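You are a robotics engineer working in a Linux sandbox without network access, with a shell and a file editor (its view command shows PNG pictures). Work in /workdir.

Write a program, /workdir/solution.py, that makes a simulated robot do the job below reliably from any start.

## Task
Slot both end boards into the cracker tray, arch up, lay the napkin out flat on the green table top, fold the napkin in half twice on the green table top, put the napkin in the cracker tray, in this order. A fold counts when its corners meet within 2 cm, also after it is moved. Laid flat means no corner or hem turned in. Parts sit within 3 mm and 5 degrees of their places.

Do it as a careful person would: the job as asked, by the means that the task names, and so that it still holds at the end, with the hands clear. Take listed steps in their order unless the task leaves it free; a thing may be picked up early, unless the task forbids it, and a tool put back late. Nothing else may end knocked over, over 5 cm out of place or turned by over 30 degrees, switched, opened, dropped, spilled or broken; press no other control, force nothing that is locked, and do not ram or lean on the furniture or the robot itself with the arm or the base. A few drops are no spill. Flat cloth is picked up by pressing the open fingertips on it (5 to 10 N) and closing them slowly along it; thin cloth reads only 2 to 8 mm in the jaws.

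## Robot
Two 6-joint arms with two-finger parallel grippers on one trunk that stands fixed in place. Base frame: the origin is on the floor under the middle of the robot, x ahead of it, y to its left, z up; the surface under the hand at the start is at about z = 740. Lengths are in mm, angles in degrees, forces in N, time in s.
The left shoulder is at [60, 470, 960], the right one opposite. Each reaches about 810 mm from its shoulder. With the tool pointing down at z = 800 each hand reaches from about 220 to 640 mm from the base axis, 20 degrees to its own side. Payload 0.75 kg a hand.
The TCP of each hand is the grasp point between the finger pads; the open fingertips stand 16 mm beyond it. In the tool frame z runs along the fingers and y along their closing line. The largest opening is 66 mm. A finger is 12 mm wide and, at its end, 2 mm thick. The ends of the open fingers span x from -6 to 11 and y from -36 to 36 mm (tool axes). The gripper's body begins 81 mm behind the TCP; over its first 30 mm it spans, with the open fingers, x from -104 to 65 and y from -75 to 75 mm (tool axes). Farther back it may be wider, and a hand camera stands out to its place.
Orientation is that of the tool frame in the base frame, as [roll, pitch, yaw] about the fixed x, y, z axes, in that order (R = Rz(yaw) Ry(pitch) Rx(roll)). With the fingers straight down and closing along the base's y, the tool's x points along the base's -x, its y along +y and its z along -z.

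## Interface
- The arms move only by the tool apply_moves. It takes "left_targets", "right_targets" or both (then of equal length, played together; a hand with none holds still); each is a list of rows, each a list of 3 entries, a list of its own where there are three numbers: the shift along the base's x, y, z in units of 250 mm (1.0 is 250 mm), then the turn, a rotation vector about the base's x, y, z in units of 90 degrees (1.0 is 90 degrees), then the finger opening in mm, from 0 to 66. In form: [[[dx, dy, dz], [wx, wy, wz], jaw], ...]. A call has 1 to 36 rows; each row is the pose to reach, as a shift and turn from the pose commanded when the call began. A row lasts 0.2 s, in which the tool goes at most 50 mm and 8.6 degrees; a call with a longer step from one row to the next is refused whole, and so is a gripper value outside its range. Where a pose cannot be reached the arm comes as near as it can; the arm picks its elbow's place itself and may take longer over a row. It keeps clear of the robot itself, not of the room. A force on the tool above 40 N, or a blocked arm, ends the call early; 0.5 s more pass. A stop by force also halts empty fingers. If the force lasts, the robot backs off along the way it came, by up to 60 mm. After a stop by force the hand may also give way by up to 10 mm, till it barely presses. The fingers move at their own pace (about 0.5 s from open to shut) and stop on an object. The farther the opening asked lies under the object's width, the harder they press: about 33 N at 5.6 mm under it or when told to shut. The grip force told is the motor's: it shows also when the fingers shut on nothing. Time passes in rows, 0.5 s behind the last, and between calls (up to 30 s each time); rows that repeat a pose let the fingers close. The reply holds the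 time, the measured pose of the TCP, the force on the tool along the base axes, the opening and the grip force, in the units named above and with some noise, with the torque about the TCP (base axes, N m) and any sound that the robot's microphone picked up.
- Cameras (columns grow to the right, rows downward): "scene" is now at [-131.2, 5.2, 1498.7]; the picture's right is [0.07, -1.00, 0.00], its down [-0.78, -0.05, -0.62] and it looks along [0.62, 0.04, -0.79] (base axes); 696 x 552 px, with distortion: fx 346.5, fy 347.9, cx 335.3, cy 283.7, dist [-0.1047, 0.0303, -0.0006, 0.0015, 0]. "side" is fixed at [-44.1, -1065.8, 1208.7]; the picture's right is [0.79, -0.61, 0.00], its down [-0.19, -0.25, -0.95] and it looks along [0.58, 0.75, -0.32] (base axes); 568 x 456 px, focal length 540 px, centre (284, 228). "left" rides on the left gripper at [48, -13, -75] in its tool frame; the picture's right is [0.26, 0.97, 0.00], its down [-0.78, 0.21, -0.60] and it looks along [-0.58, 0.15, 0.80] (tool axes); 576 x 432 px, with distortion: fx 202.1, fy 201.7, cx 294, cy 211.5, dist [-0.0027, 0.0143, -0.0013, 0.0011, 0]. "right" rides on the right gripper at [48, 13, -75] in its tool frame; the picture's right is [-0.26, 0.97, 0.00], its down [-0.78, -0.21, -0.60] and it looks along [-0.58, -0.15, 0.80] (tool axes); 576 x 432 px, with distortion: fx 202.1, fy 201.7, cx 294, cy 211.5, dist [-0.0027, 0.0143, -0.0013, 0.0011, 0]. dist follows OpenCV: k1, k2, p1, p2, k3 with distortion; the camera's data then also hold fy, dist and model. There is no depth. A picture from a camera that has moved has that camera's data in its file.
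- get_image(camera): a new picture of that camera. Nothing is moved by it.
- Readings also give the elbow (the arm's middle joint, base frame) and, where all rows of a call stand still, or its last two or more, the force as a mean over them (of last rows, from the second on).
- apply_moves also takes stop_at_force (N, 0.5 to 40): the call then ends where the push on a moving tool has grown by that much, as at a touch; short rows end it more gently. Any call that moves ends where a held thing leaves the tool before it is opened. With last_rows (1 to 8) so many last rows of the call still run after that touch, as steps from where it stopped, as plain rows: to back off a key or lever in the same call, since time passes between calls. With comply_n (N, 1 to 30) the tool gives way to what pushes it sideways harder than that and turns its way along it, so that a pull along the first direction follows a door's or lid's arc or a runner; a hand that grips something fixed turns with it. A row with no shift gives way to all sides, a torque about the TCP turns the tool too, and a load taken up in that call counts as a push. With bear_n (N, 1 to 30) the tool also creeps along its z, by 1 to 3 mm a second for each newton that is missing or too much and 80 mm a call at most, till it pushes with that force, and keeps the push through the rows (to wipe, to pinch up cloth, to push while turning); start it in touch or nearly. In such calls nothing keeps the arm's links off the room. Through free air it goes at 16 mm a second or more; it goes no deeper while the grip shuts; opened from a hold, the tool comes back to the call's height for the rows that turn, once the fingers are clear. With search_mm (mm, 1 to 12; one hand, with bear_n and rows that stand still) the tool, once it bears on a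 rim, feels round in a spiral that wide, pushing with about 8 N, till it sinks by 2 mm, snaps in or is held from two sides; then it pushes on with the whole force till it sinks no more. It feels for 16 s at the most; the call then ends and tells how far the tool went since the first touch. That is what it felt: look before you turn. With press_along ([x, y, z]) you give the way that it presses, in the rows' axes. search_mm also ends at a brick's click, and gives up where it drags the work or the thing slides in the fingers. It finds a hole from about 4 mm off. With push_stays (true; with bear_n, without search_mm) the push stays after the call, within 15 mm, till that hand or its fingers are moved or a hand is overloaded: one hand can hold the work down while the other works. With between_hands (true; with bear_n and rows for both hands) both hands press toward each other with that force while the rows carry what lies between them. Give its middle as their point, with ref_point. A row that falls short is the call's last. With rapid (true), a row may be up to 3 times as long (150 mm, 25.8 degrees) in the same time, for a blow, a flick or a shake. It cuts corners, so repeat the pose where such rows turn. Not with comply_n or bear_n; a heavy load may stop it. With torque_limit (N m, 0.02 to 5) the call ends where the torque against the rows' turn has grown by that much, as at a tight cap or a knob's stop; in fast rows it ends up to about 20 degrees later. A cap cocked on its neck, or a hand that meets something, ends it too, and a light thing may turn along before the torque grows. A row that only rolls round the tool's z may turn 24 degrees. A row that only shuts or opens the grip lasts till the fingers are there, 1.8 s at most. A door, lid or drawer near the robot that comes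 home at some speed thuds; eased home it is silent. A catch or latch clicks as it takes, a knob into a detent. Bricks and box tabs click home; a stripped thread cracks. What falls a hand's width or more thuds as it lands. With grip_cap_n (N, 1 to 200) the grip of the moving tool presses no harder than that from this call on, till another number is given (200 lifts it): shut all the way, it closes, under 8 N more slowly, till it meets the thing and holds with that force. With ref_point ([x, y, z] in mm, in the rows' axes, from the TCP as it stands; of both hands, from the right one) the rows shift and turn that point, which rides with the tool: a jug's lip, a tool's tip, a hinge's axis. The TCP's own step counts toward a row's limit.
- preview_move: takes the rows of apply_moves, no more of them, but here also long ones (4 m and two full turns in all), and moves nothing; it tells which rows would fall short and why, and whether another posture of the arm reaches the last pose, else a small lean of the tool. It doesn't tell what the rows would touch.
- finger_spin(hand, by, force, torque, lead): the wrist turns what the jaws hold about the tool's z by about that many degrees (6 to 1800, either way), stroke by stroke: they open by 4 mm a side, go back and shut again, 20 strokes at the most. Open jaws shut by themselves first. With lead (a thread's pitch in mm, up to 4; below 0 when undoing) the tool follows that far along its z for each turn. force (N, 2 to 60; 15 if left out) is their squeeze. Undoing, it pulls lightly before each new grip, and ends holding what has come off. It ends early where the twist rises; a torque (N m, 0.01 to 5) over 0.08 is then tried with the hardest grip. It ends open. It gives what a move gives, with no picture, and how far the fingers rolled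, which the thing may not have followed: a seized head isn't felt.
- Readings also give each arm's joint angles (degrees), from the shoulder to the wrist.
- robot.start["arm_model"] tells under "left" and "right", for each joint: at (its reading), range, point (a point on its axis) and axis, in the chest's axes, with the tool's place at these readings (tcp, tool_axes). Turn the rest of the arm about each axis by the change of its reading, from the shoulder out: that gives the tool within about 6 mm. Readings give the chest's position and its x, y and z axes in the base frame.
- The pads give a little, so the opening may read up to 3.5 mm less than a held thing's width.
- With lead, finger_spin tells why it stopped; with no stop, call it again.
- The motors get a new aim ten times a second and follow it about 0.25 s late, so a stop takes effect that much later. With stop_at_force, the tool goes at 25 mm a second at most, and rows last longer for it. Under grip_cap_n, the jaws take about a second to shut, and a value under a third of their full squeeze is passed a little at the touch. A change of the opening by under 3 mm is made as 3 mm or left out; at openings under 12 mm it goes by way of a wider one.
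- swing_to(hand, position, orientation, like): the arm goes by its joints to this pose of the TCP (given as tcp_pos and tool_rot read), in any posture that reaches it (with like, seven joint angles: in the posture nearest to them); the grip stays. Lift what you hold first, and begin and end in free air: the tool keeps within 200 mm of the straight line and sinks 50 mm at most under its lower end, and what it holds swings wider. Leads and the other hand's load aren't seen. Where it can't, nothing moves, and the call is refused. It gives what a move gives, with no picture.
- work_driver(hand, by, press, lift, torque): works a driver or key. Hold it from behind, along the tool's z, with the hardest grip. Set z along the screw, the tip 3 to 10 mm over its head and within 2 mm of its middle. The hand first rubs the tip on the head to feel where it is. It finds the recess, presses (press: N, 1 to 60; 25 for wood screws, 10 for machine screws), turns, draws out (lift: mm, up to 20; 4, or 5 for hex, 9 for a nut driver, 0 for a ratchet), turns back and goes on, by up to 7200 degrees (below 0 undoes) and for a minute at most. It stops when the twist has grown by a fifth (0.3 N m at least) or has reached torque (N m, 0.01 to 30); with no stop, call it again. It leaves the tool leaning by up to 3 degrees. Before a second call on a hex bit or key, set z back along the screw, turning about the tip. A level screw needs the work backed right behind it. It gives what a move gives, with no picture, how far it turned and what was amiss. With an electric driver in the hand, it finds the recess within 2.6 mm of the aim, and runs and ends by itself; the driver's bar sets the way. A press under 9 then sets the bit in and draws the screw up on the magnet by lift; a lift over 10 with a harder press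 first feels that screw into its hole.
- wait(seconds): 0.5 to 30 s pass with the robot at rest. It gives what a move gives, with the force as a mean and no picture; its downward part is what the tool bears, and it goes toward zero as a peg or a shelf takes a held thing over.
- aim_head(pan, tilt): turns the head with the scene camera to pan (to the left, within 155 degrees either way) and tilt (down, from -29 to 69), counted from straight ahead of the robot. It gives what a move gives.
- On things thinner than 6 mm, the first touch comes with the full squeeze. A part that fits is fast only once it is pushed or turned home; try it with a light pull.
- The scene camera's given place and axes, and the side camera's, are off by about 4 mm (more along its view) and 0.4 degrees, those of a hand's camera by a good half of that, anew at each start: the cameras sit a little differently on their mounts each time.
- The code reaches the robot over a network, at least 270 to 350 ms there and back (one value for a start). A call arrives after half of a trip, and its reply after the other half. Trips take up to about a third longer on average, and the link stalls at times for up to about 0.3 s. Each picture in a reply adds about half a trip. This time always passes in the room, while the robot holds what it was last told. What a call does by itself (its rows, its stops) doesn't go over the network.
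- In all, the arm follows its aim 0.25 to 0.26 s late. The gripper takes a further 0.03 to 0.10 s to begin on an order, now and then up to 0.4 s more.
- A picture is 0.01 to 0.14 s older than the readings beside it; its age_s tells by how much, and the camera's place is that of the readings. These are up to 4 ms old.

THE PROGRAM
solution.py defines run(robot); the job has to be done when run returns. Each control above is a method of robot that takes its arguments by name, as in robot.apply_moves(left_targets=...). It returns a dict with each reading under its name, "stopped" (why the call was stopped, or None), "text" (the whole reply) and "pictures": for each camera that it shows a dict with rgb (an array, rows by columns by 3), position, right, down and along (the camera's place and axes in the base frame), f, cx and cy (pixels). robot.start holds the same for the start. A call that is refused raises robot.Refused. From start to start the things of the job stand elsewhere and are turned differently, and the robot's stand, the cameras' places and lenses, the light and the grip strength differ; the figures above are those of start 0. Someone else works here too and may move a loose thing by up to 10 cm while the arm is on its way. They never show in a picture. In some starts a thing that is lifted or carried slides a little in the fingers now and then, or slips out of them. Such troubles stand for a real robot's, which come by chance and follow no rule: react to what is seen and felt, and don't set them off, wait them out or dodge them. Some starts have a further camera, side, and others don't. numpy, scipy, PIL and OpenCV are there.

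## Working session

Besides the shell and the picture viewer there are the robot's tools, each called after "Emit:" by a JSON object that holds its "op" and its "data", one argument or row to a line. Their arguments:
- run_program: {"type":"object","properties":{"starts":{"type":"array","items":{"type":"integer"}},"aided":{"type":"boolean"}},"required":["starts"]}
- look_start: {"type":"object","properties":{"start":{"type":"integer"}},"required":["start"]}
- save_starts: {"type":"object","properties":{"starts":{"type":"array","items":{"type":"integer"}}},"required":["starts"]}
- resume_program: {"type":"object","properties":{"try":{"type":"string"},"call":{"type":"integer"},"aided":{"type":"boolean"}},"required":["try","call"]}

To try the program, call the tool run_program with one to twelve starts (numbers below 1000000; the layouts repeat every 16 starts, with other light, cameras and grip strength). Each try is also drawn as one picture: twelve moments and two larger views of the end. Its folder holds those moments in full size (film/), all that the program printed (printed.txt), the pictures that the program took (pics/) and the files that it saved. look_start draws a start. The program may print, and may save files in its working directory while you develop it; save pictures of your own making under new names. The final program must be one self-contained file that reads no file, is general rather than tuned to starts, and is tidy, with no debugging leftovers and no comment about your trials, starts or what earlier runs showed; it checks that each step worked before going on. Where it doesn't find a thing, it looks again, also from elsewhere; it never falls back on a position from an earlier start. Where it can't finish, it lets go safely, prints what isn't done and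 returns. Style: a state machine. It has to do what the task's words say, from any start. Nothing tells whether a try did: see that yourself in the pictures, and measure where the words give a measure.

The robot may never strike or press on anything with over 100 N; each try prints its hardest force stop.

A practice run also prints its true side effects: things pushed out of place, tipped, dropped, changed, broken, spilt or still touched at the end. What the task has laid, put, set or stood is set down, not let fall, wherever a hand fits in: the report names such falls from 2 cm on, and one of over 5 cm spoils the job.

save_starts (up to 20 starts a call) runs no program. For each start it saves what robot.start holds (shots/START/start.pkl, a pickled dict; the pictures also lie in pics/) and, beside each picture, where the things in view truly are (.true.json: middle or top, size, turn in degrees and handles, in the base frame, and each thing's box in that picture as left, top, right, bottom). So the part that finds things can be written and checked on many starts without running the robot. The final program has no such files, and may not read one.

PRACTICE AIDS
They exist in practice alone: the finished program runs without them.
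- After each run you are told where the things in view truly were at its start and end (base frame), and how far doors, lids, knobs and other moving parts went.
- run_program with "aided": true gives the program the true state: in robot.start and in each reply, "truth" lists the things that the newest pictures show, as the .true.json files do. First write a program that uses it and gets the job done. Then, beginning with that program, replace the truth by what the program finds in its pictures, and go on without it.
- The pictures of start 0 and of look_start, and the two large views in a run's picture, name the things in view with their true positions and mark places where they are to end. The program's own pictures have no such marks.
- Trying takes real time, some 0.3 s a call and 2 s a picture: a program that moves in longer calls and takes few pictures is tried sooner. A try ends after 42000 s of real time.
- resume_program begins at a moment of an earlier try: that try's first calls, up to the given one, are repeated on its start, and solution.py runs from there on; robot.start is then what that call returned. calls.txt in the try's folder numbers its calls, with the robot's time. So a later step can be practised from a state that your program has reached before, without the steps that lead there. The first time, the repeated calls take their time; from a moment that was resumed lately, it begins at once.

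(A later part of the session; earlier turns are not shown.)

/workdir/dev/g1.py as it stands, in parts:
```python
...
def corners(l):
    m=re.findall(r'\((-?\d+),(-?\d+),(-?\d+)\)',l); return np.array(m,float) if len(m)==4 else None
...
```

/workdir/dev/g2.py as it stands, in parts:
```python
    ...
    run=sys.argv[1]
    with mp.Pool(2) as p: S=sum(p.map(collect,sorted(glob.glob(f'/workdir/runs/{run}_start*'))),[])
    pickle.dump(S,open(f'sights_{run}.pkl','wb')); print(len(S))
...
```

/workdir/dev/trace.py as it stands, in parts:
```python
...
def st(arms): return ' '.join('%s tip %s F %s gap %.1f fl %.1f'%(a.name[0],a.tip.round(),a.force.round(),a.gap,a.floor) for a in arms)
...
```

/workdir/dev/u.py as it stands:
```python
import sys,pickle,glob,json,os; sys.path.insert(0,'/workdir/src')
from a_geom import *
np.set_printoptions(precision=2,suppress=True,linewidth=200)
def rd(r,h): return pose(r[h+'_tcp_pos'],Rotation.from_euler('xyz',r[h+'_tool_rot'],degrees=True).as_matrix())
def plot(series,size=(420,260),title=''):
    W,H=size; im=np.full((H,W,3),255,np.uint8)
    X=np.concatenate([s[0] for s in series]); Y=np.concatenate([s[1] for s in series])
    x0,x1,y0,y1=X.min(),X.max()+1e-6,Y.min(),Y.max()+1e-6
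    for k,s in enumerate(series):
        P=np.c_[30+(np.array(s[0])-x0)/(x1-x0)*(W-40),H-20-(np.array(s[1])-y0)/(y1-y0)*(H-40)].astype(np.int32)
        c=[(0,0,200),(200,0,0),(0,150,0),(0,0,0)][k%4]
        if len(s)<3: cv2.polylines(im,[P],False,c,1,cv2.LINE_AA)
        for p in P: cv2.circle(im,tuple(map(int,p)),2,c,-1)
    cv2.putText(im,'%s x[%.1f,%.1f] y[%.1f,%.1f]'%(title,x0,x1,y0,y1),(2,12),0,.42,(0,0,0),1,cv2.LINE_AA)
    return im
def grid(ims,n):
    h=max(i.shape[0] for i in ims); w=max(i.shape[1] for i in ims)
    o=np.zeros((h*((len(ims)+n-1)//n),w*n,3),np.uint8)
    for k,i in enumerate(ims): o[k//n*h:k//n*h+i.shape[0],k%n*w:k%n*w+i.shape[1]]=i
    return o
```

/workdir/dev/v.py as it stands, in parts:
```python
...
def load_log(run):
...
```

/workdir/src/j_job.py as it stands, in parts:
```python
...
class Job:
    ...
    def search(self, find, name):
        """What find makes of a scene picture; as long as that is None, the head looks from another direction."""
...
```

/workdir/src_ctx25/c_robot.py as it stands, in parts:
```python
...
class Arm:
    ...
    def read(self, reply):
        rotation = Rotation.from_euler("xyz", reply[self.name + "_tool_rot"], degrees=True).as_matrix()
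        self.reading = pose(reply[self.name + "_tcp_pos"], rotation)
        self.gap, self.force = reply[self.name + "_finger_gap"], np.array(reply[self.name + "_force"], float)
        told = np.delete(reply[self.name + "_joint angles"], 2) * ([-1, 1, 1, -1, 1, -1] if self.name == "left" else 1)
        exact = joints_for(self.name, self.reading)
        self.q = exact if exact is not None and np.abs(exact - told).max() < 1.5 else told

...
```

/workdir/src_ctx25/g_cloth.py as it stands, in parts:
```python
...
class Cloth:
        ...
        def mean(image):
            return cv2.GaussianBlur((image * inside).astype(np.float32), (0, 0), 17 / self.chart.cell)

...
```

```bash
cd /workdir; cat src/e_reach.py; cat dev/p.py; cat dev/e43.py; cat dev/dry3.py | head -40
```

```text
# ---------------------------------------------------------------- the table at one look, and where the hands can go

PLATFORM_X, PLATFORM_TOP, NEAREST_TOUCH, LOW_THINGS = 176.0, 828.0, 230.0, 68.0
DOWN = [0.0, 0.0, -1.0]
WIDE_GAP, PINCH_GAP, STROKE_GAP = 66.0, 46.0, 12.0

# From the napkin's white checks to its yellow ones: how much yellower, and how much redder, they are than the table.
GINGHAM_COLOURS = ((-0.1, 0.0, 0.1, 0.3, 0.5, 0.9), (0.165, 0.215, 0.255, 0.305, 0.345, 0.385))


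def tip_pose(point, yaw, lean=0.0, toward=None):
    """Like tool_pose, for the point between the fingertips."""
    return tool_pose(point, yaw, lean, toward) @ pose([-PAD_X, 0, -TIP])


def touch_pose(point, yaw, lean, toward, gap):
    """Like tool_pose, for the lowest part of the fingertips."""
    T = tool_pose((0, 0, 0), yaw, lean, toward)
    return shifted(T, point - touch_of(T, gap))


def touch_of(T, gap=0.0):
    ends = apply(T, box([-1.0, 9.4], [-gap / 2, gap / 2], [TIP]))
    return ends[ends[:, 2] < ends[:, 2].min() + 0.3].mean(axis=0)


def tip_of(T):
    return apply(T, [PAD_X, 0, TIP])


def tilt_of(T):
    """By how many degrees the fingertip on the tool's +y side stands higher than the other."""
    return math.degrees(math.asin(T[2, 1]))


def about_tips(T, swing):
    """The pose turned about its fingertips by a rotation vector."""
    return pose(tip_of(T) + turn(swing) @ (T[:3, 3] - tip_of(T)), turn(swing) @ T[:3, :3])


def tipped(T, angle):
    """The pose with its tilt grown by this angle."""
    return about_tips(T, unit(np.cross(T[:3, 1], UP)) * angle)


def hand_points(gap):
    """Points on the outside of the hand behind the fingertips, in the tool's axes."""
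    half, carriers = gap / 2, min(gap / 2 + 56, 75)
    return np.vstack([box([-8, 16], [-half - 11, half + 11], [-5]), box([-17, 23], [-half - 24, half + 24], [-30]),
                      box([-25, 31], [-carriers, 0, carriers], [-48]), box([70], [-25, 0, 25], [-72, -110]),
                      box([-35, -20, 15, 32, 47, 62], [-76, -38, 0, 38, 76], [-78]), box([-35, 62], [-76, 0, 76], [-110]),
                      box([-88, -70, -52], [-35, 0, 35], [-92]), box([-106], [-35, 0, 35], [-92, -130, -170, -215])])


def depth_in(mask):
    """For each cell, how many cells it lies inside the mask; below 0 outside."""
    return ndimage.distance_transform_edt(mask) - ndimage.distance_transform_edt(~mask)


def cloth_mask(shot, chart, z, allowed, least_wood=0.0):
    """The chart's cells that the gingham covers: its yellow checks and what is not green, wood or paper round them.

    Sunlit white checks have the colour of wood, so a patch of that colour may be asked to have a least radius.
    """
    pixels = chart.pixels(shot, z)
    red, yellow, light = (shot.sample(image, pixels) for image in (shot.red, shot.yellow, shot.light))
    wood = cv2.GaussianBlur((red - np.interp(yellow, *GINGHAM_COLOURS)).astype(np.float32), (0, 0), 3 / chart.cell) > 0.045
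    wood &= grown(grown(grown(wood & (yellow < 0.33), 2), -2 - least_wood / chart.cell), 1.5 * least_wood / chart.cell)
    paper = (yellow < -0.07) & (light > 0.8)
    paper = ndimage.binary_dilation(grown(paper & (yellow < -0.1), -9 / chart.cell), iterations=25, mask=paper)
    other = (red > 0.095) & (red < 0.46) & ~wood & ~grown(paper, 1) & (light * np.exp(red) > 0.8) & shot.clear(pixels) & allowed
    checks = other & (yellow > 0.3)
    pale = other & (red < 0.24) & (light > 0.7)
    near = 18 / chart.cell
    other = grown(grown(other, 2), -2)
    parts = patches(grown(checks & grown(pale, near), 1.9 * near) & grown(other, -2))
    if not parts:
        return None
    core = max(parts, key=lambda part: np.sum(part & checks))
    if np.sum(core & checks) * chart.cell ** 2 < 250:
        return None
    return ndimage.binary_fill_holes(grown(core, 3) & other)


class Table:
    """The table top in a picture of the scene camera: the napkin, the free space and the height of all else.

    The top is seen from x = near on; its edge may lie nearer, hidden by the robot's platform.
    """

    def __init__(self, shot, tray):
        self.chart = chart = Chart((60, 960), (-760, 760), 2.0)
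        green, top = table_region(shot, chart)
        pixels = chart.pixels(shot, TABLE_Z)
        light, self.yellow = shot.sample(shot.light, pixels), shot.sample(shot.yellow, pixels)
        self.red = shot.sample(shot.rgb[..., 0], pixels) / shot.table_rgb[0]
        lit = (green & (light > 0.8)).sum(axis=1)
        self.near = chart.x[np.argmax(lit > 0.45 * np.maximum(green.sum(axis=1), 200)), 0]
        hidden = shot.on_level(shot.pixels([[PLATFORM_X, 0, PLATFORM_TOP]]))[0, 0]
        self.edge = self.near + 8 if self.near > hidden + 18 else hidden - 12
        top &= chart.x >= self.near
        rim = apply(tray, box([-127, 127], [-130, 130], [0, 45]))
        beside = ~chart.polygon(np.vstack([rim, shot.on_level(shot.pixels(rim))]))
        self.cloth = cloth_mask(shot, chart, TABLE_Z + 1, grown(top, 12) & beside, 16.0)
        self.stowed = cloth_mask(shot, chart, TABLE_Z + 14, chart.polygon(apply(tray, box([-104, 104], [-104, 104], [0]))))
        over = cloth_mask(shot, chart, TABLE_Z + WALL_TOP, chart.polygon(apply(tray, box([-170, 170], [-170, 170], [0]))))
        ring = chart.polygon(rim) & ~grown(chart.polygon(rim), -3)
        self.draped = over is not None and np.sum(over & ring) > 40
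        free = green | ~shot.clear(pixels) | (False if self.cloth is None else grown(self.cloth, 4))
        free = grown(grown(free, 4), -4) & beside & top
        front = (chart.x < self.near + 8) & (chart.y < chart.y[top].max() - 10)
        self.berth = chart.cell * depth_in(free | front & beside)
        depth = chart.cell * ndimage.distance_transform_edt(~(free | front))
        paper = grown(grown(~free & (self.yellow < -0.09) & (light > 0.85), -3), 24)
        height = np.where(paper | ~top, np.minimum(3.3 * depth, 280), np.minimum(8 * depth, LOW_THINGS))
        height[~beside] = WALL_TOP
        along, aside = np.abs(apply(inverse(tray), chart.place(np.moveaxis(np.indices(height.shape), 0, -1)))[..., :2]).transpose(2, 0, 1)
        arch = TRAY_FLOOR + np.interp(along, [50, BOARD_HALF], [BOARD_HEIGHT, 36])
        height = np.select([(along < BOARD_HALF) & (np.abs(aside - SLOT_Y) < 4), (along < 112) & (aside < 131), (along < 129) & (aside < 132)],
                           [arch, TRAY_FLOOR, WALL_TOP], height)
        height[chart.x < PLATFORM_X] = PLATFORM_TOP - TABLE_Z
        self.height = TABLE_Z + ndimage.maximum_filter(height, 7)

    def at(self, image, points):
        cells = np.clip(self.chart.cells(points).round().astype(int), 0, np.array(image.shape) - 1)
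        return image[cells[..., 0], cells[..., 1]]

    def admits(self, T, gap):
        """Whether a hand at this pose keeps clear of the table and of what stands on it."""
        points = apply(T, hand_points(gap))
        return np.all(points[:, 2] > self.at(self.height, points) + 4)

    def crowding(self, points, margin, front):
        """By how many mm each set of points comes too near to other things, and reaches over this front line."""
        return (np.maximum(margin - self.at(self.berth, points).min(axis=-1), 0),
                np.maximum(front - points[..., 0].min(axis=-1), 0))

    def bears(self, arm, T, gap):
        """The arm's slack for setting the fingertips down in this pose; below 0 if it cannot."""
        if tip_of(T)[0] < max(NEAREST_TOUCH, self.near + 4):
            return -1.0
        slack = min(arm.slack(T), arm.slack(shifted(T, UP * 45))) - 3
        return slack if slack < 0 or self.admits(T, gap) else -1.0

    def stances(self, arm, point, along, gap=PINCH_GAP, level=0.0):
        """(cost, pose) for both open fingertips on the table about a point, closing along a bearing."""
        found = []
        for yaw, lean in itertools.product((along + 90, along - 90), range(-45, 46, 5)):
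            T = touch_pose(np.array([point[0], point[1], TABLE_Z + level]), yaw, lean, yaw, gap)
            slack = self.bears(arm, T, gap)
            if slack > 0:
                found.append(((lean / 25) ** 2 + effort(arm, T, slack), T))
        return found

    def holds(self, arm, point, yaw, last, twist):
        """(cost, pose) for the shut fingertips at a point in the air, as upright as may be, coming from the last pose."""
        found, outward = [], bearing(np.asarray(point) - SHOULDER[arm.name])
        roll, low = arm.joints(last)[5], point[2] < TABLE_Z + 25
        leans = [(0, 0, 0)] + [(0, lean, outward + side) for lean in range(8, 81, 8)
                               for side in (0, -35, 35, -70, 70, -120, 120, 180) if abs(side) < 60 or lean < 40]
        leans += [(off, lean, yaw + off + side) for lean in range(6, 49, 6) for side in (0, 180)
                  for off in ({0, -twist, twist, -twist / 2, twist / 2} if low else (0,))]
        for off, lean, toward in leans:
            T = tip_pose(point, yaw + off, lean, toward)
            slack = arm.slack(T)
            if slack > 4 and abs(arm.joints(T)[5] - roll) < 120 and self.admits(T, PINCH_GAP if low else STROKE_GAP):
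                found.append((lean / 30 + abs(off) / 40 + apart(T, last)[1] / 60 + max(14 - slack, 0) / 4
                              + 2 * (low and askew(T)), T))
        return found

    def carry(self, start, stations, twist=0.0):
        """Paths of poses from the start poses through stations (per arm: fingertip point and yaw), or None."""
        paths, last = {arm: [] for arm in start}, start
        for station in stations:
            found = best_together({arm: self.holds(arm, *station[arm], last[arm], twist) for arm in start}, 12)
            if found is None or any(arm.slack(blend(last[arm], T, part)) < 1
                                    for arm, T in found[1].items() for part in (0.25, 0.5, 0.75)):
                return None
            last = found[1]
            for arm, T in last.items():
                paths[arm].append(T)
        return paths

    def strokes(self, arm, points, spin=0.0):
        """(cost, path) for fingertips that slide over the table through these points while they turn by this angle."""
        found, outward = [], bearing(max(np.subtract(points, SHOULDER[arm.name]), key=np.linalg.norm))
        for off, lean, side in itertools.product((0, -40, 40, -80, 80), range(0, 55, 9), (0, -45, 45, 180)):
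            path, slack = [], 90.0 if lean or not side else -1.0
            for point, part in zip(points, np.linspace(-0.5, 0.5, len(points))):
                if slack > 0:
                    path.append(touch_pose(point, outward + 180 + off + part * spin, lean, outward + side, STROKE_GAP))
                    slack = min(slack, self.bears(arm, path[-1], STROKE_GAP))
            if slack > 0 and arm.follows(path):
                found.append(((lean / 25) ** 2 + (off / 90) ** 2 + max(11 - slack, 0) / 6, path))
        return found


def effort(arm, T, slack):
    """A cost for a pose near the end of the arm's reach or of its wrist's roll."""
    return max(11 - slack, 0) / 6 + (max(abs(arm.joints(T)[5]) - 100, 0) / 50) ** 2


def askew(T):
    return abs(tilt_of(T)) > 0.6


def hands_apart(poses, gap):
    if len(poses) < 2:
        return True
    wrists = [apply(T, box([0], [0], [-115, -145, -175, -WRIST_TO_TCP])) for T in poses]
    bodies = [apply(T, hand_points(gap)) for T in poses]
    return math.dist(wrists[0][-1], wrists[1][-1]) > 185 and all(spatial.distance.cdist(a, b).min() > least for a, b, least in (
        (*bodies, 34), (wrists[0], bodies[1], 63), (wrists[1], bodies[0], 63)))


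def best_together(options, gap):
    """The cheapest (cost, pose or path per arm) of each arm's options with which the hands keep apart, or None."""
    lists = [sorted(found, key=lambda option: option[0])[:24] for found in options.values()]
    for choice in sorted(itertools.product(*lists), key=lambda choice: sum(option[0] for option in choice)):
        if all(hands_apart(poses, gap) for poses in zip(*(np.reshape(option[1], (-1, 4, 4)) for option in choice))):
            return sum(option[0] for option in choice), {arm: option[1] for arm, option in zip(options, choice)}
    return None
def sub(f,a,b,n=1):
    f='/workdir/src/'+f+('' if f.endswith('.py') else '.py')
    s=open(f).read(); assert s.count(a)>=1,(f,a); assert n!=1 or s.count(a)==1,(f,a,s.count(a)); open(f,'w').write(s.replace(a,b))
def between(f,a,b,new):
    f='/workdir/src/'+f+('' if f.endswith('.py') else '.py')
    s=open(f).read(); i=s.index(a); j=s.index(b,i) if b else len(s); open(f,'w').write(s[:i]+new+s[j:])
CAP=4000
def experiment(R):
    J=Job(R); state='orient'; seq=''
    while state!='done':
        if time.time()-R.t0>CAP and state in("hang","drag","shove","turn","retrieve","peel"): seq+='$'; break
        seq+={'spread':'','check_fold':'','set_down':'!','shove':'i','smooth':'m','draw_back':'','stow':'T','fold':'F','fetch_board':'b','seat_board':'','orient':'','count_boards':'?'}.get(state,state[0])
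        state=J.step(state)
    keepjob(J); print(seq,J.steps_done,naps()[-62:])
# dry run with a synthetic cloth: dry3.py picture state:shape ...
from dummy import *
os.makedirs('/tmp/dry',exist_ok=True); os.chdir('/tmp/dry')
st=pickle.load(open('/workdir/shots/1/start.pkl','rb'))
G={}; exec(compile(open('/workdir/solution.py').read(),'solution.py','exec'),G)
G['Job'].orient=lambda J:(J.search(J.track_tray,'t'),'spread')[1]
G['find_corner']=lambda s,c,o:c; B=[30,20,10,40,22,10]; G['find_tips']=lambda s,c,o,*a:np.array([c,c+[B.pop(0) if B else 2,0,0]])
D=Dummy(st,None); D.pic=picture('/workdir/runs/093_start33/pics/047_scene.png')
def rect(x0,x1,y0,y1): return np.array([[x0,y0,740],[x1,y0,740],[x1,y1,740],[x0,y1,740.]])
def dia(x,y,a): return np.array([[x,y,740]+122*heading(a+90*k) for k in range(4)])
shapes=[None,rect(350,520,10,300),rect(285,560,-15,325),rect(292,637,-10,305),rect(292,600,-20,325),rect(285,560,-20,325),rect(291,637,-22,324),rect(350,522,30,202),dia(440,130,-80),dia(440,130,-80)]
def nxt(J):
    J.rig.park(*J.arms); t=J.table=G['Table'](J.rig.look(),J.tray_pose)
    if not shapes: raise SystemExit
    P=shapes.pop(0)
    if P is not None: t.cloth=t.chart.polygon(P); t.red=cv2.GaussianBlur(t.cloth.astype(np.float32),(0,0),0.7)
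    J.cloth=G['Cloth'](t); J.home=G['free_middle'](t); return t,J.cloth
G['Job'].view_napkin=nxt
try: G['run'](D)
except SystemExit: pass
t=open('dev.txt').read(); print('\n',len(t.split('\n')),'lines;',[l[:150] for l in t.split('\n') if 'HOOK' in l or 'SETBACK' in l or 'Error' in l or ' lay ' in l][:8])
```

```bash
cd /workdir
grep "=====\|VIEW\|cloth \| lay " runs/094_start97/dev.txt | cut -c1-200 | sed -n '8,75p' | sed 's/stowed False//; s/ r[0-9]*\]/]/'
```

```text
[92 t178] ===== spread
[94 t183] VIEW (381,409,1) (324,338,1) (523,323,1) (490,479,1) top 59 open 0.28 d [ 91 130 159 166 200 218]  near 300.0
[94 t183]    cloth [[327, 293], [550, 279], [552, 453], [345, 459]] len [223. 174. 207. 167.] blunt [48.  3. 37. 10.] rag [50. 78. 63. 42.] area 0.26 skew 3 flaws 19.2
[94 t183] ===== drag
[100 t198] ===== spread
[102 t203] VIEW (382,322,2) (333,230,2) (544,98,1) (568,326,1) top 53 open 0.42 d [104 186 229 249 254 276]  near 300.0
[102 t203]    cloth [[361, 87], [577, 46], [589, 324], [349, 315]] len [220. 278. 240. 229.] blunt [62. 10. 14. 12.] rag [38. 11. 54. 52.] area 0.42 skew -23 flaws 15.3
[102 t203] ===== hang
[112 t230] lay end [240. 158.] line 90 travel [-1.  0.] run 350  l [275. 231.] yaw 97 lean 36 r [275.  85.] yaw -92 lean 12
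[117 t246] ===== draw_back
[119 t252] VIEW (330,296,6) (351,189,1) (333,50,1) (508,177,1) top 36 open 0.42 d [109 140 157 214 216 246]  near 300.0
[119 t252]    cloth [[265, 27], [359, -30], [516, 179], [289, 323]] len [110. 261. 268. 298.] blunt [12. 16.  5. 13.] rag [84. 10. 28. 13.] area 0.41 skew -66 flaws 23.6
[119 t252] ===== drag
[125 t267] ===== spread
[127 t272] VIEW (317,345,1) (356,189,1) (373,46,1) (598,186,1) top 42 open 0.65 d [144 161 242 265 304 323]  near 300.0
[127 t272]    cloth [[150, 165], [379, -47], [612, 193], [340, 376]] len [311. 334. 327. 284.] blunt [125.  46.  11.  15.] rag [81. 30. 16. 91.] area 0.67 skew 37 flaws 13.9
[127 t272] ===== hang
[137 t302] lay end [240. 158.] line 90 travel [-1.  0.] run 385 FLIP l [275. 293.] yaw 90 lean 0 r [275.  23.] yaw -87 lean 0
[142 t321] ===== draw_back
[144 t326] VIEW (534,277,1) (537,-37,1) (275,-35,-90) (294,298,-67) top 21 open 0.70 d [250 277 314 334 416 419]  near 300.0
[144 t326]    cloth [[286, -41], [534, -47], [555, 275], [289, 303]] len [248. 323. 268. 344.] blunt [2. 9. 1. 5.] rag [ 8. 17.  2.  7.] area 0.74 skew -12 flaws 9.8
[150 t342] ===== spread
[152 t348] VIEW (616,319,1) (574,-15,4) (301,-25,1) (303,318,1) top 26 open 0.89 d [273 313 337 343 429 466]  near 300.0
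[152 t348]    cloth [[304, -25], [606, -20], [637, 322], [309, 325]] len [301. 343. 328. 351.] blunt [4. 9. 2. 5.] rag [9. 6. 4. 1.] area 0.94 skew 25 flaws 4.5
[152 t348] ===== shove
[158 t363] ===== draw_back
[160 t369] VIEW (520,336,1) (555,-5,3) (282,-38,-41) (294,296,-79) top 12 open 0.79 d [243 278 336 343 407 445]  near 300.0
[160 t369]    cloth [[283, -35], [577, -1], [543, 342], [288, 313]] len [295. 344. 257. 347.] blunt [2. 3. 2. 4.] rag [ 2.  3. 23. 10.] area 0.83 skew 31 flaws 8.9
[166 t385] ===== spread
[168 t390] VIEW (614,313,1) (574,-24,6) (309,-42,1) (305,294,1) top 17 open 0.88 d [266 310 336 339 417 468]  near 300.0
[168 t390]    cloth [[315, -48], [614, -26], [637, 315], [311, 299]] len [299. 342. 327. 346.] blunt [7. 3. 2. 2.] rag [7. 3. 2. 3.] area 0.93 skew 41 flaws 4.7
[168 t390] ===== shove
[174 t406] ===== draw_back
[176 t412] VIEW (521,339,1) (554,-1,4) (281,-36,-41) (295,297,-74) top 11 open 0.79 d [242 279 335 342 402 447]  near 300.0
[176 t412]    cloth [[283, -34], [576, 4], [546, 343], [287, 311]] len [295. 341. 261. 344.] blunt [2. 1. 1. 4.] rag [ 2.  2. 12. 10.] area 0.82 skew 38 flaws 8.5
[182 t428] ===== spread
[184 t433] VIEW (613,312,1) (570,-18,13) (312,-47,1) (308,286,1) top 18 open 0.85 d [260 306 333 333 402 468]  near 300.0
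[184 t433]    cloth [[320, -52], [601, -29], [637, 313], [314, 291]] len [282. 345. 324. 343.] blunt [ 7. 11.  3.  2.] rag [13.  4.  3.  7.] area 0.89 skew 54 flaws 6.4
[184 t433] ===== hang
[192 t458] lay end [240. 158.] line 90 travel [-1.  0.] run 385  l [275. 299.] yaw 91 lean 0 r [275.  17.] yaw -90 lean 0
[197 t473] ===== draw_back
[199 t479] VIEW (508,356,1) (529,13,4) (289,-4,-70) (283,318,-88) top 8 open 0.73 d [245 252 323 344 402 427]  near 300.0
[199 t479]    cloth [[283, -1], [553, 18], [535, 362], [286, 333]] len [271. 344. 251. 334.] blunt [1. 2. 4. 4.] rag [2. 2. 3. 9.] area 0.76 skew 30 flaws 9.5
[205 t495] ===== spread
[207 t501] VIEW (619,316,1) (583,-14,16) (307,-30,1) (311,308,1) top 19 open 0.88 d [277 308 332 338 422 466]  near 300.0
[207 t501]    cloth [[312, -35], [607, -26], [643, 319], [316, 312]] len [296. 347. 328. 347.] blunt [7. 8. 2. 2.] rag [8. 3. 1. 2.] area 0.93 skew 39 flaws 5.0
[207 t501] ===== shove
[213 t517] ===== draw_back
[215 t522] VIEW (516,355,1) (556,17,6) (284,-25,-37) (286,309,-80) top 10 open 0.79 d [248 279 337 340 407 447]  near 300.0
[215 t522]    cloth [[285, -24], [576, 20], [540, 361], [285, 324]] len [294. 342. 258. 347.] blunt [6. 1. 0. 4.] rag [ 3.  3.  6. 10.] area 0.82 skew 41 flaws 8.8
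[221 t538] ===== spread
[223 t544] VIEW (621,324,1) (582,-3,16) (321,-32,1) (317,301,1) top 21 open 0.85 d [263 305 330 333 404 466]  near 300.0
[223 t544]    cloth [[327, -39], [618, -17], [644, 326], [323, 304]] len [292. 344. 321. 343.] blunt [8. 6. 3. 1.] rag [6. 8. 4. 8.] area 0.90 skew 47 flaws 5.4
[223 t544] ===== shove
[229 t560] ===== draw_back
[231 t566] VIEW (521,355,1) (561,20,5) (287,-22,-34) (285,311,-71) top 8 open 0.80 d [251 280 335 337 408 445]  near 300.0
[231 t566]    cloth [[283, -24], [581, 25], [545, 359], [274, 322]] len [302. 336. 274. 346.] blunt [11.  1.  1. 11.] rag [ 4.  3. 15. 13.] area 0.83 skew 38 flaws 7.2
[237 t582] ===== spread
[239 t588] VIEW (621,326,1) (595,-3,14) (319,-32,1) (316,303,1) top 19 open 0.85 d [278 306 330 335 414 468]  near 300.0
[239 t588]    cloth [[325, -38], [625, -15], [636, 325], [322, 305]] len [301. 341. 315. 343.] blunt [ 7. 11.  5.  1.] rag [10. 10.  5.  8.] area 0.91 skew 37 flaws 4.5
[239 t588] ===== hang
[247 t611] lay end [240. 146.] line 90 travel [-1.  0.] run 385  l [275. 290.] yaw 90 lean 0 r [275.   2.] yaw -90 lean 0
[252 t626] ===== draw_back
[254 t632] VIEW (527,337,1) (531,-6,5) (286,-13,-70) (288,314,-70) top 8 open 0.75 d [250 256 327 343 409 431]  near 300.0
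[254 t632]    cloth [[291, -14], [552, -2], [551, 341], [290, 324]] len [261. 343. 262. 338.] blunt [1. 1. 1. 1.] rag [ 2.  2.  3. 13.] area 0.78 skew 22 flaws 8.5
[260 t648] ===== spread
[262 t653] VIEW (620,327,1) (591,-4,15) (311,-24,3) (313,317,1) top 17 open 0.89 d [281 307 333 341 425 468]  near 300.0
[262 t653]    cloth [[314, -28], [612, -14], [642, 330], [317, 321]] len [298. 345. 325. 349.] blunt [7. 4. 0. 3.] rag [5. 6. 2. 3.] area 0.93 skew 40 flaws 4.8
```

```bash
cd /workdir; grep "stroke\|drawn\|calib" runs/094_start97/dev.txt | cut -c1-230 | sed -n '1p;6,13p'; cd dev; cat > g6.py <<'E'
from v import *
L=load_log('/workdir/runs/094_start97')
ims=[L[k][2]['pictures']['scene']['rgb'][:,:,::-1] for k in (199,207,239,262)]
ims=[cv2.resize(i[130:380,130:520],None,fx=1.5,fy=1.5,interpolation=cv2.INTER_CUBIC) for i in ims]
cv2.imwrite('/workdir/v/a.png',np.vstack([np.hstack(ims[:2]),np.hstack(ims[2:])]))
print([(t['name'],t.get('centre'),t.get('yaw')) for t in L[262][2]['truth']])
E
python3 g6.py
```

```text
[16 t35 r28] calib 7 [ 452.4 -190.   740. ] 13.503382400293756 [-0.6  0.1 -0.   1.2 -1.7  1.5] [-0.3 -0.  -0.2  0.8 -0.7  4.8] [('crack', [449.0, -191.0, 761.0], -166.0, 0), ('end b', [701.0, -272.0, 775.0], -118.0, 0), ('end b', 
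[144 t326 r571] stroke l [544. 261.] yaw 124 lean 18 askew by [82. 46.] r [389. -27.] yaw -93 lean 18 askew by [103.  18.]
[150 t342 r592] drawn (616,319,1) (574,-15,4) (301,-25,1) (303,318,1) top 26 open 0.89 d [273 313 337 343 429 466]
[152 t348 r599] stroke l [427. 282.] yaw 153 lean 0 by [-97.  -3.] r [403.  22.] yaw -125 lean 18 by [-70.  -5.]
[158 t363 r621] drawn (520,336,1) (555,-5,3) (281,-38,-41) (293,296,-79) top 12 open 0.79 d [244 279 336 343 407 446]
[160 t369 r628] stroke l [530. 331.] yaw -157 lean 18 askew by [ 94. -21.] r [382.   7.] yaw -90 lean 9 askew by [ 60. -28.]
[166 t385 r649] drawn (614,313,1) (574,-24,6) (309,-42,1) (305,294,1) top 17 open 0.88 d [266 310 336 339 417 468]
[168 t390 r655] stroke l [428. 263.] yaw 151 lean 0 by [-98.  16.] r [410.   5.] yaw -126 lean 9 by [-77.  12.]
[174 t406 r679] drawn (521,339,1) (554,-1,4) (281,-36,-41) (294,297,-74) top 11 open 0.79 d [243 279 335 342 403 447]
[('cracker tray', [448.0, -190.0, 761.0], -167.0), ('end board', [422.0, -77.0, 777.0], -167.0), ('end board', [475.0, -303.0, 777.0], 13.0), ('napkin', [477.0, 151.0, 742.0], None), ('green table top', None, -90.0), ('cracker tray', None, -167.0), ('wooden piston', [450.0, -635.0, 763.0], -90.0), ('pineapple pulp bundle', [415.0, -740.0, 763.0], -90.0), ('small saucer', [415.0, -740.0, 748.0], -90.0)]
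```

View /workdir/v/a.png

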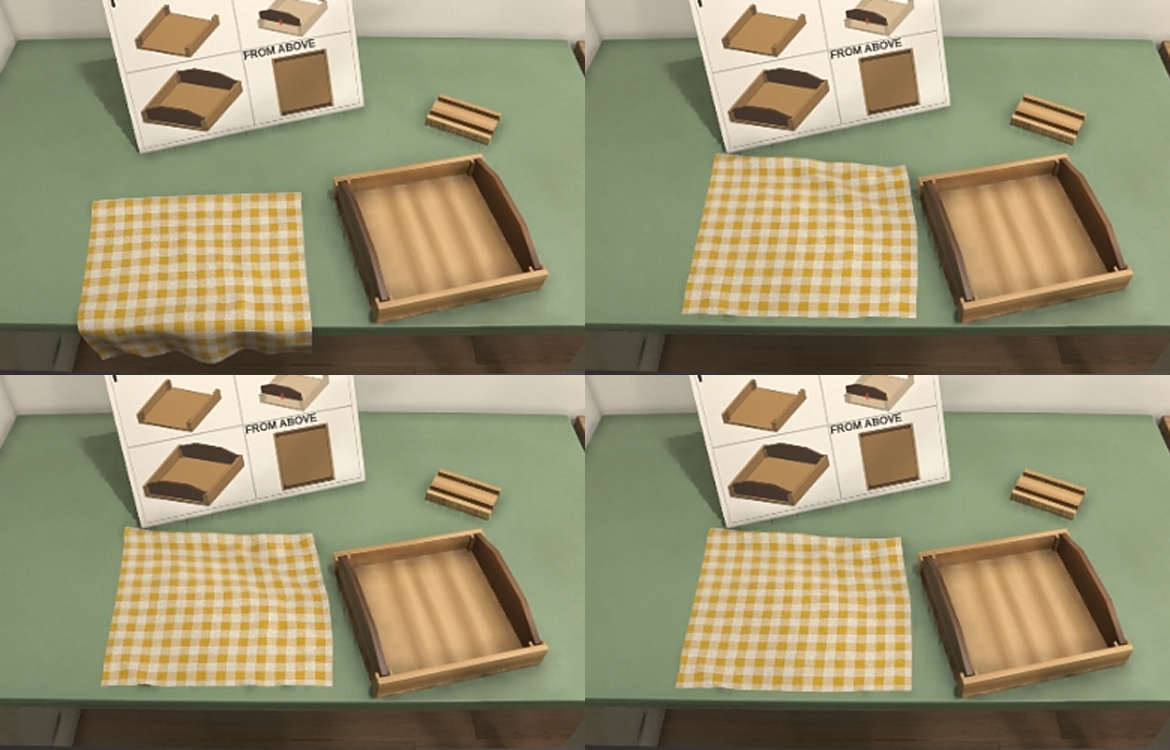

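```bash
cd /workdir/dev; cat > g7.py <<'E'
from g1 import *
import ast
for run in ('065','067','094'):
  for d in sorted(glob.glob(f'/workdir/runs/{run}_start*')):
    Ls=open(d+'/dev.txt').read().split('\n'); st=[(i,l.split()[-1]) for i,l in enumerate(Ls) if '=====' in l]
    out=[]
    for k in range(2,len(st)-1):
        if st[k][1]=='spread' and st[k-1][1]=='draw_back' and st[k-2][1]=='shove':
            seg=Ls[st[k][0]:st[k+1][0]]; v=[l for l in seg if 'VIEW' in l]; c=[l for l in seg if '   cloth' in l]
            if not c or st[k+1][1] in('fold',): continue
            C=corners(v[0]); S=np.array(ast.literal_eval(re.search(r'cloth (\[\[.*?\]\])',c[0]).group(1)),float)
            if C is None: continue
            e=[]
            for q in range(4):
                t=C[np.argmin(np.linalg.norm(C[:,:2]-S[q],axis=1))]; m=np.sign(S[q]-S.mean(0)); e.append('%d/%d'%tuple((S[q]-t[:2])*m))
            print(d[14:],'inset(x/y) NR FR FL NL',' '.join(e),re.search(r'len.*rag \[.*?\]',c[0]).group(0).replace('.',''),'->',st[k+1][1])
E
python3 g7.py | awk '!/start97/' | cut -c1-170 | sed 's/inset(x\/y) NR FR FL NL//' | head -70
```

```text
065_start48  3/3 0/-3 2/2 -2/1 len [346 345 345 343] blunt [10  1  2  1] rag [3 7 2 5] -> turn
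065_start48  -1/-3 3/-2 1/3 2/7 len [347 346 347 348] blunt [2 1 2 8] rag [1 3 3 2] -> shove
065_start48  -2/-2 3/-3 -1/2 2/7 len [348 340 347 350] blunt [1 1 1 8] rag [1 4 4 3] -> hang
065_start50  8/0 37/5 22/13 5/0 len [383 321 365 335] blunt [10 34  4  0] rag [28 34 30  8] -> turn
065_start50  43/10 32/-6 39/13 6/8 len [374 346 371 341] blunt [32 31 11  6] rag [21 31 25 28] -> shove
065_start50  7/-7 31/-12 41/13 8/7 len [370 341 374 342] blunt [ 7 27 13  6] rag [22 30 27  8] -> turn
065_start50  2/1 -12/-7 29/9 6/3 len [333 347 374 339] blunt [5 1 2 3] rag [19 21 20  8] -> turn
065_start50  2/-3 0/-7 19/8 8/5 len [341 345 370 344] blunt [4 1 7 6] rag [16 19  8  3] -> hang
065_start57  10/35 -4/2 -4/-5 4/-4 len [339 341 345 339] blunt [22  1  3  3] rag [18  4  1 10] -> turn
065_start57  1/3 -3/3 -5/-3 4/3 len [346 342 344 344] blunt [2 3 2 7] rag [1 4 2 4] -> shove
065_start57  3/2 -3/3 -5/-3 4/2 len [346 342 345 343] blunt [2 2 2 7] rag [1 3 2 4] -> hang
065_start58  2/0 0/1 4/2 2/0 len [348 347 345 341] blunt [4 3 4 3] rag [37 24  2 23] -> shove
065_start62  7/4 0/5 2/-5 15/2 len [349 348 347 338] blunt [ 9  3  4 14] rag [2 2 4 6] -> shove
065_start62  6/5 -1/5 3/-5 15/3 len [348 345 348 342] blunt [ 9  2  3 14] rag [1 3 3 6] -> hang
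065_start62  4/7 -2/8 3/-5 16/5 len [347 346 348 342] blunt [ 7  3  3 16] rag [1 2 4 5] -> shove
065_start62  4/7 -3/7 3/-6 16/5 len [346 343 350 345] blunt [ 7  2  3 16] rag [1 3 4 4] -> hang
065_start62  6/7 -1/7 2/-6 15/5 len [349 343 348 346] blunt [10  4  2 15] rag [2 4 5 5] -> shove
065_start62  4/8 -1/8 1/-6 16/4 len [348 344 347 345] blunt [ 7  3  3 16] rag [2 4 5 5] -> hang
065_start62  1/5 1/6 3/-6 15/4 len [349 345 348 345] blunt [ 3  4  3 15] rag [1 3 3 3] -> shove
065_start62  1/6 -2/8 2/-6 14/5 len [349 345 349 345] blunt [ 4  4  3 15] rag [1 3 4 3] -> hang
065_start62  4/3 -2/8 2/-6 16/4 len [348 346 347 342] blunt [ 4  4  2 16] rag [1 2 3 5] -> shove
065_start62  4/4 -2/8 2/-7 15/4 len [348 343 347 345] blunt [ 5  2  2 16] rag [1 4 3 5] -> hang
067_start65  -2/0 5/3 9/19 2/2 len [345 350 345 344] blunt [2 7 8 4] rag [3 6 2 4] -> turn
067_start65  -2/-5 7/-2 47/34 1/5 len [332 350 346 347] blunt [ 1  5 24  6] rag [ 6 10  8  3] -> turn
067_start65  -1/-6 7/-1 34/27 1/6 len [333 350 351 347] blunt [ 0  6 18  6] rag [8 4 5 2] -> turn
067_start70  -4/-1 5/-3 5/5 -4/5 len [346 347 343 340] blunt [5 5 1 2] rag [ 3 11  2  3] -> turn
067_start70  0/-3 -3/-4 4/8 -2/5 len [342 342 345 344] blunt [5 1 3 2] rag [ 2 10  3  6] -> turn
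067_start70  -1/-5 1/-3 5/8 -1/7 len [346 343 346 348] blunt [3 2 3 4] rag [ 1 10  2  2] -> turn
067_start78  5/1 -1/5 -2/-3 0/1 len [348 344 342 343] blunt [5 3 1 5] rag [3 3 1 3] -> shove
094_start100  13/6 27/20 9/-6 -5/6 len [347 344 343 345] blunt [30 11  2  9] rag [11  5  2 16] -> shove
094_start100  -2/4 25/20 8/-5 -4/4 len [350 345 343 346] blunt [ 6 10  2  9] rag [4 5 2 3] -> smooth
094_start101  11/11 -1/0 4/-1 5/0 len [343 343 345 341] blunt [15  1  5 10] rag [3 6 3 5] -> smooth
094_start102  -10/1 5/-2 1/7 -3/6 len [341 344 345 344] blunt [3 4 2 4] rag [3 5 3 2] -> shove
094_start102  -8/-6 22/-16 7/8 -13/4 len [330 331 336 336] blunt [1 9 6 1] rag [27  5  1  0] -> turn
094_start103  0/1 2/3 -1/-3 11/3 len [347 343 345 343] blunt [ 2  2 25 17] rag [ 1  8 11  6] -> turn
094_start103  6/10 0/3 -1/-2 1/-2 len [345 342 345 343] blunt [14  2  8  4] rag [7 4 1 3] -> smooth
094_start103  6/3 0/1 0/-2 1/-1 len [347 342 346 342] blunt [9 1 1 4] rag [2 5 1 3] -> smooth
094_start103  3/2 20/40 5/-1 2/-1 len [346 340 343 342] blunt [ 6 22  6  8] rag [15 12  3  7] -> turn
094_start104  -2/-1 -1/8 5/2 20/23 len [339 344 350 344] blunt [ 4  7  1 28] rag [ 6  8 14 12] -> shove
094_start104  -3/-1 1/5 7/2 22/23 len [342 345 351 342] blunt [ 4  6  2 28] rag [ 5  5 15 12] -> hang
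094_start104  -2/-2 8/-1 28/26 1/6 len [350 344 340 343] blunt [ 4  3 13 12] rag [1 7 9 8] -> smooth
094_start106  35/-1 13/64 1/0 4/4 len [335 259 346 326] blunt [18  1  1  6] rag [ 5 29  3  5] -> hang
094_start106  9/3 0/0 5/3 6/11 len [345 347 350 345] blunt [12  1  1 12] rag [3 3 1 6] -> smooth
094_start107  10/3 -1/2 -2/-2 8/-3 len [348 341 341 339] blunt [9 1 1 6] rag [2 4 2 5] -> smooth
094_start96  18/-4 0/-5 0/2 1/0 len [344 343 347 339] blunt [17  0  1  1] rag [15  4  1 10] -> turn
094_start98  15/12 3/-4 1/8 24/8 len [352 351 335 330] blunt [22  4  5 24] rag [35  2 14 20] -> shove
094_start98  10/-3 1/-7 -5/8 5/4 len [356 344 343 344] blunt [13  2  1  4] rag [ 1  4  1 11] -> smooth
094_start98  0/-1 0/-6 -2/6 13/5 len [344 345 353 343] blunt [3 1 1 9] rag [2 3 2 8] -> smooth
```

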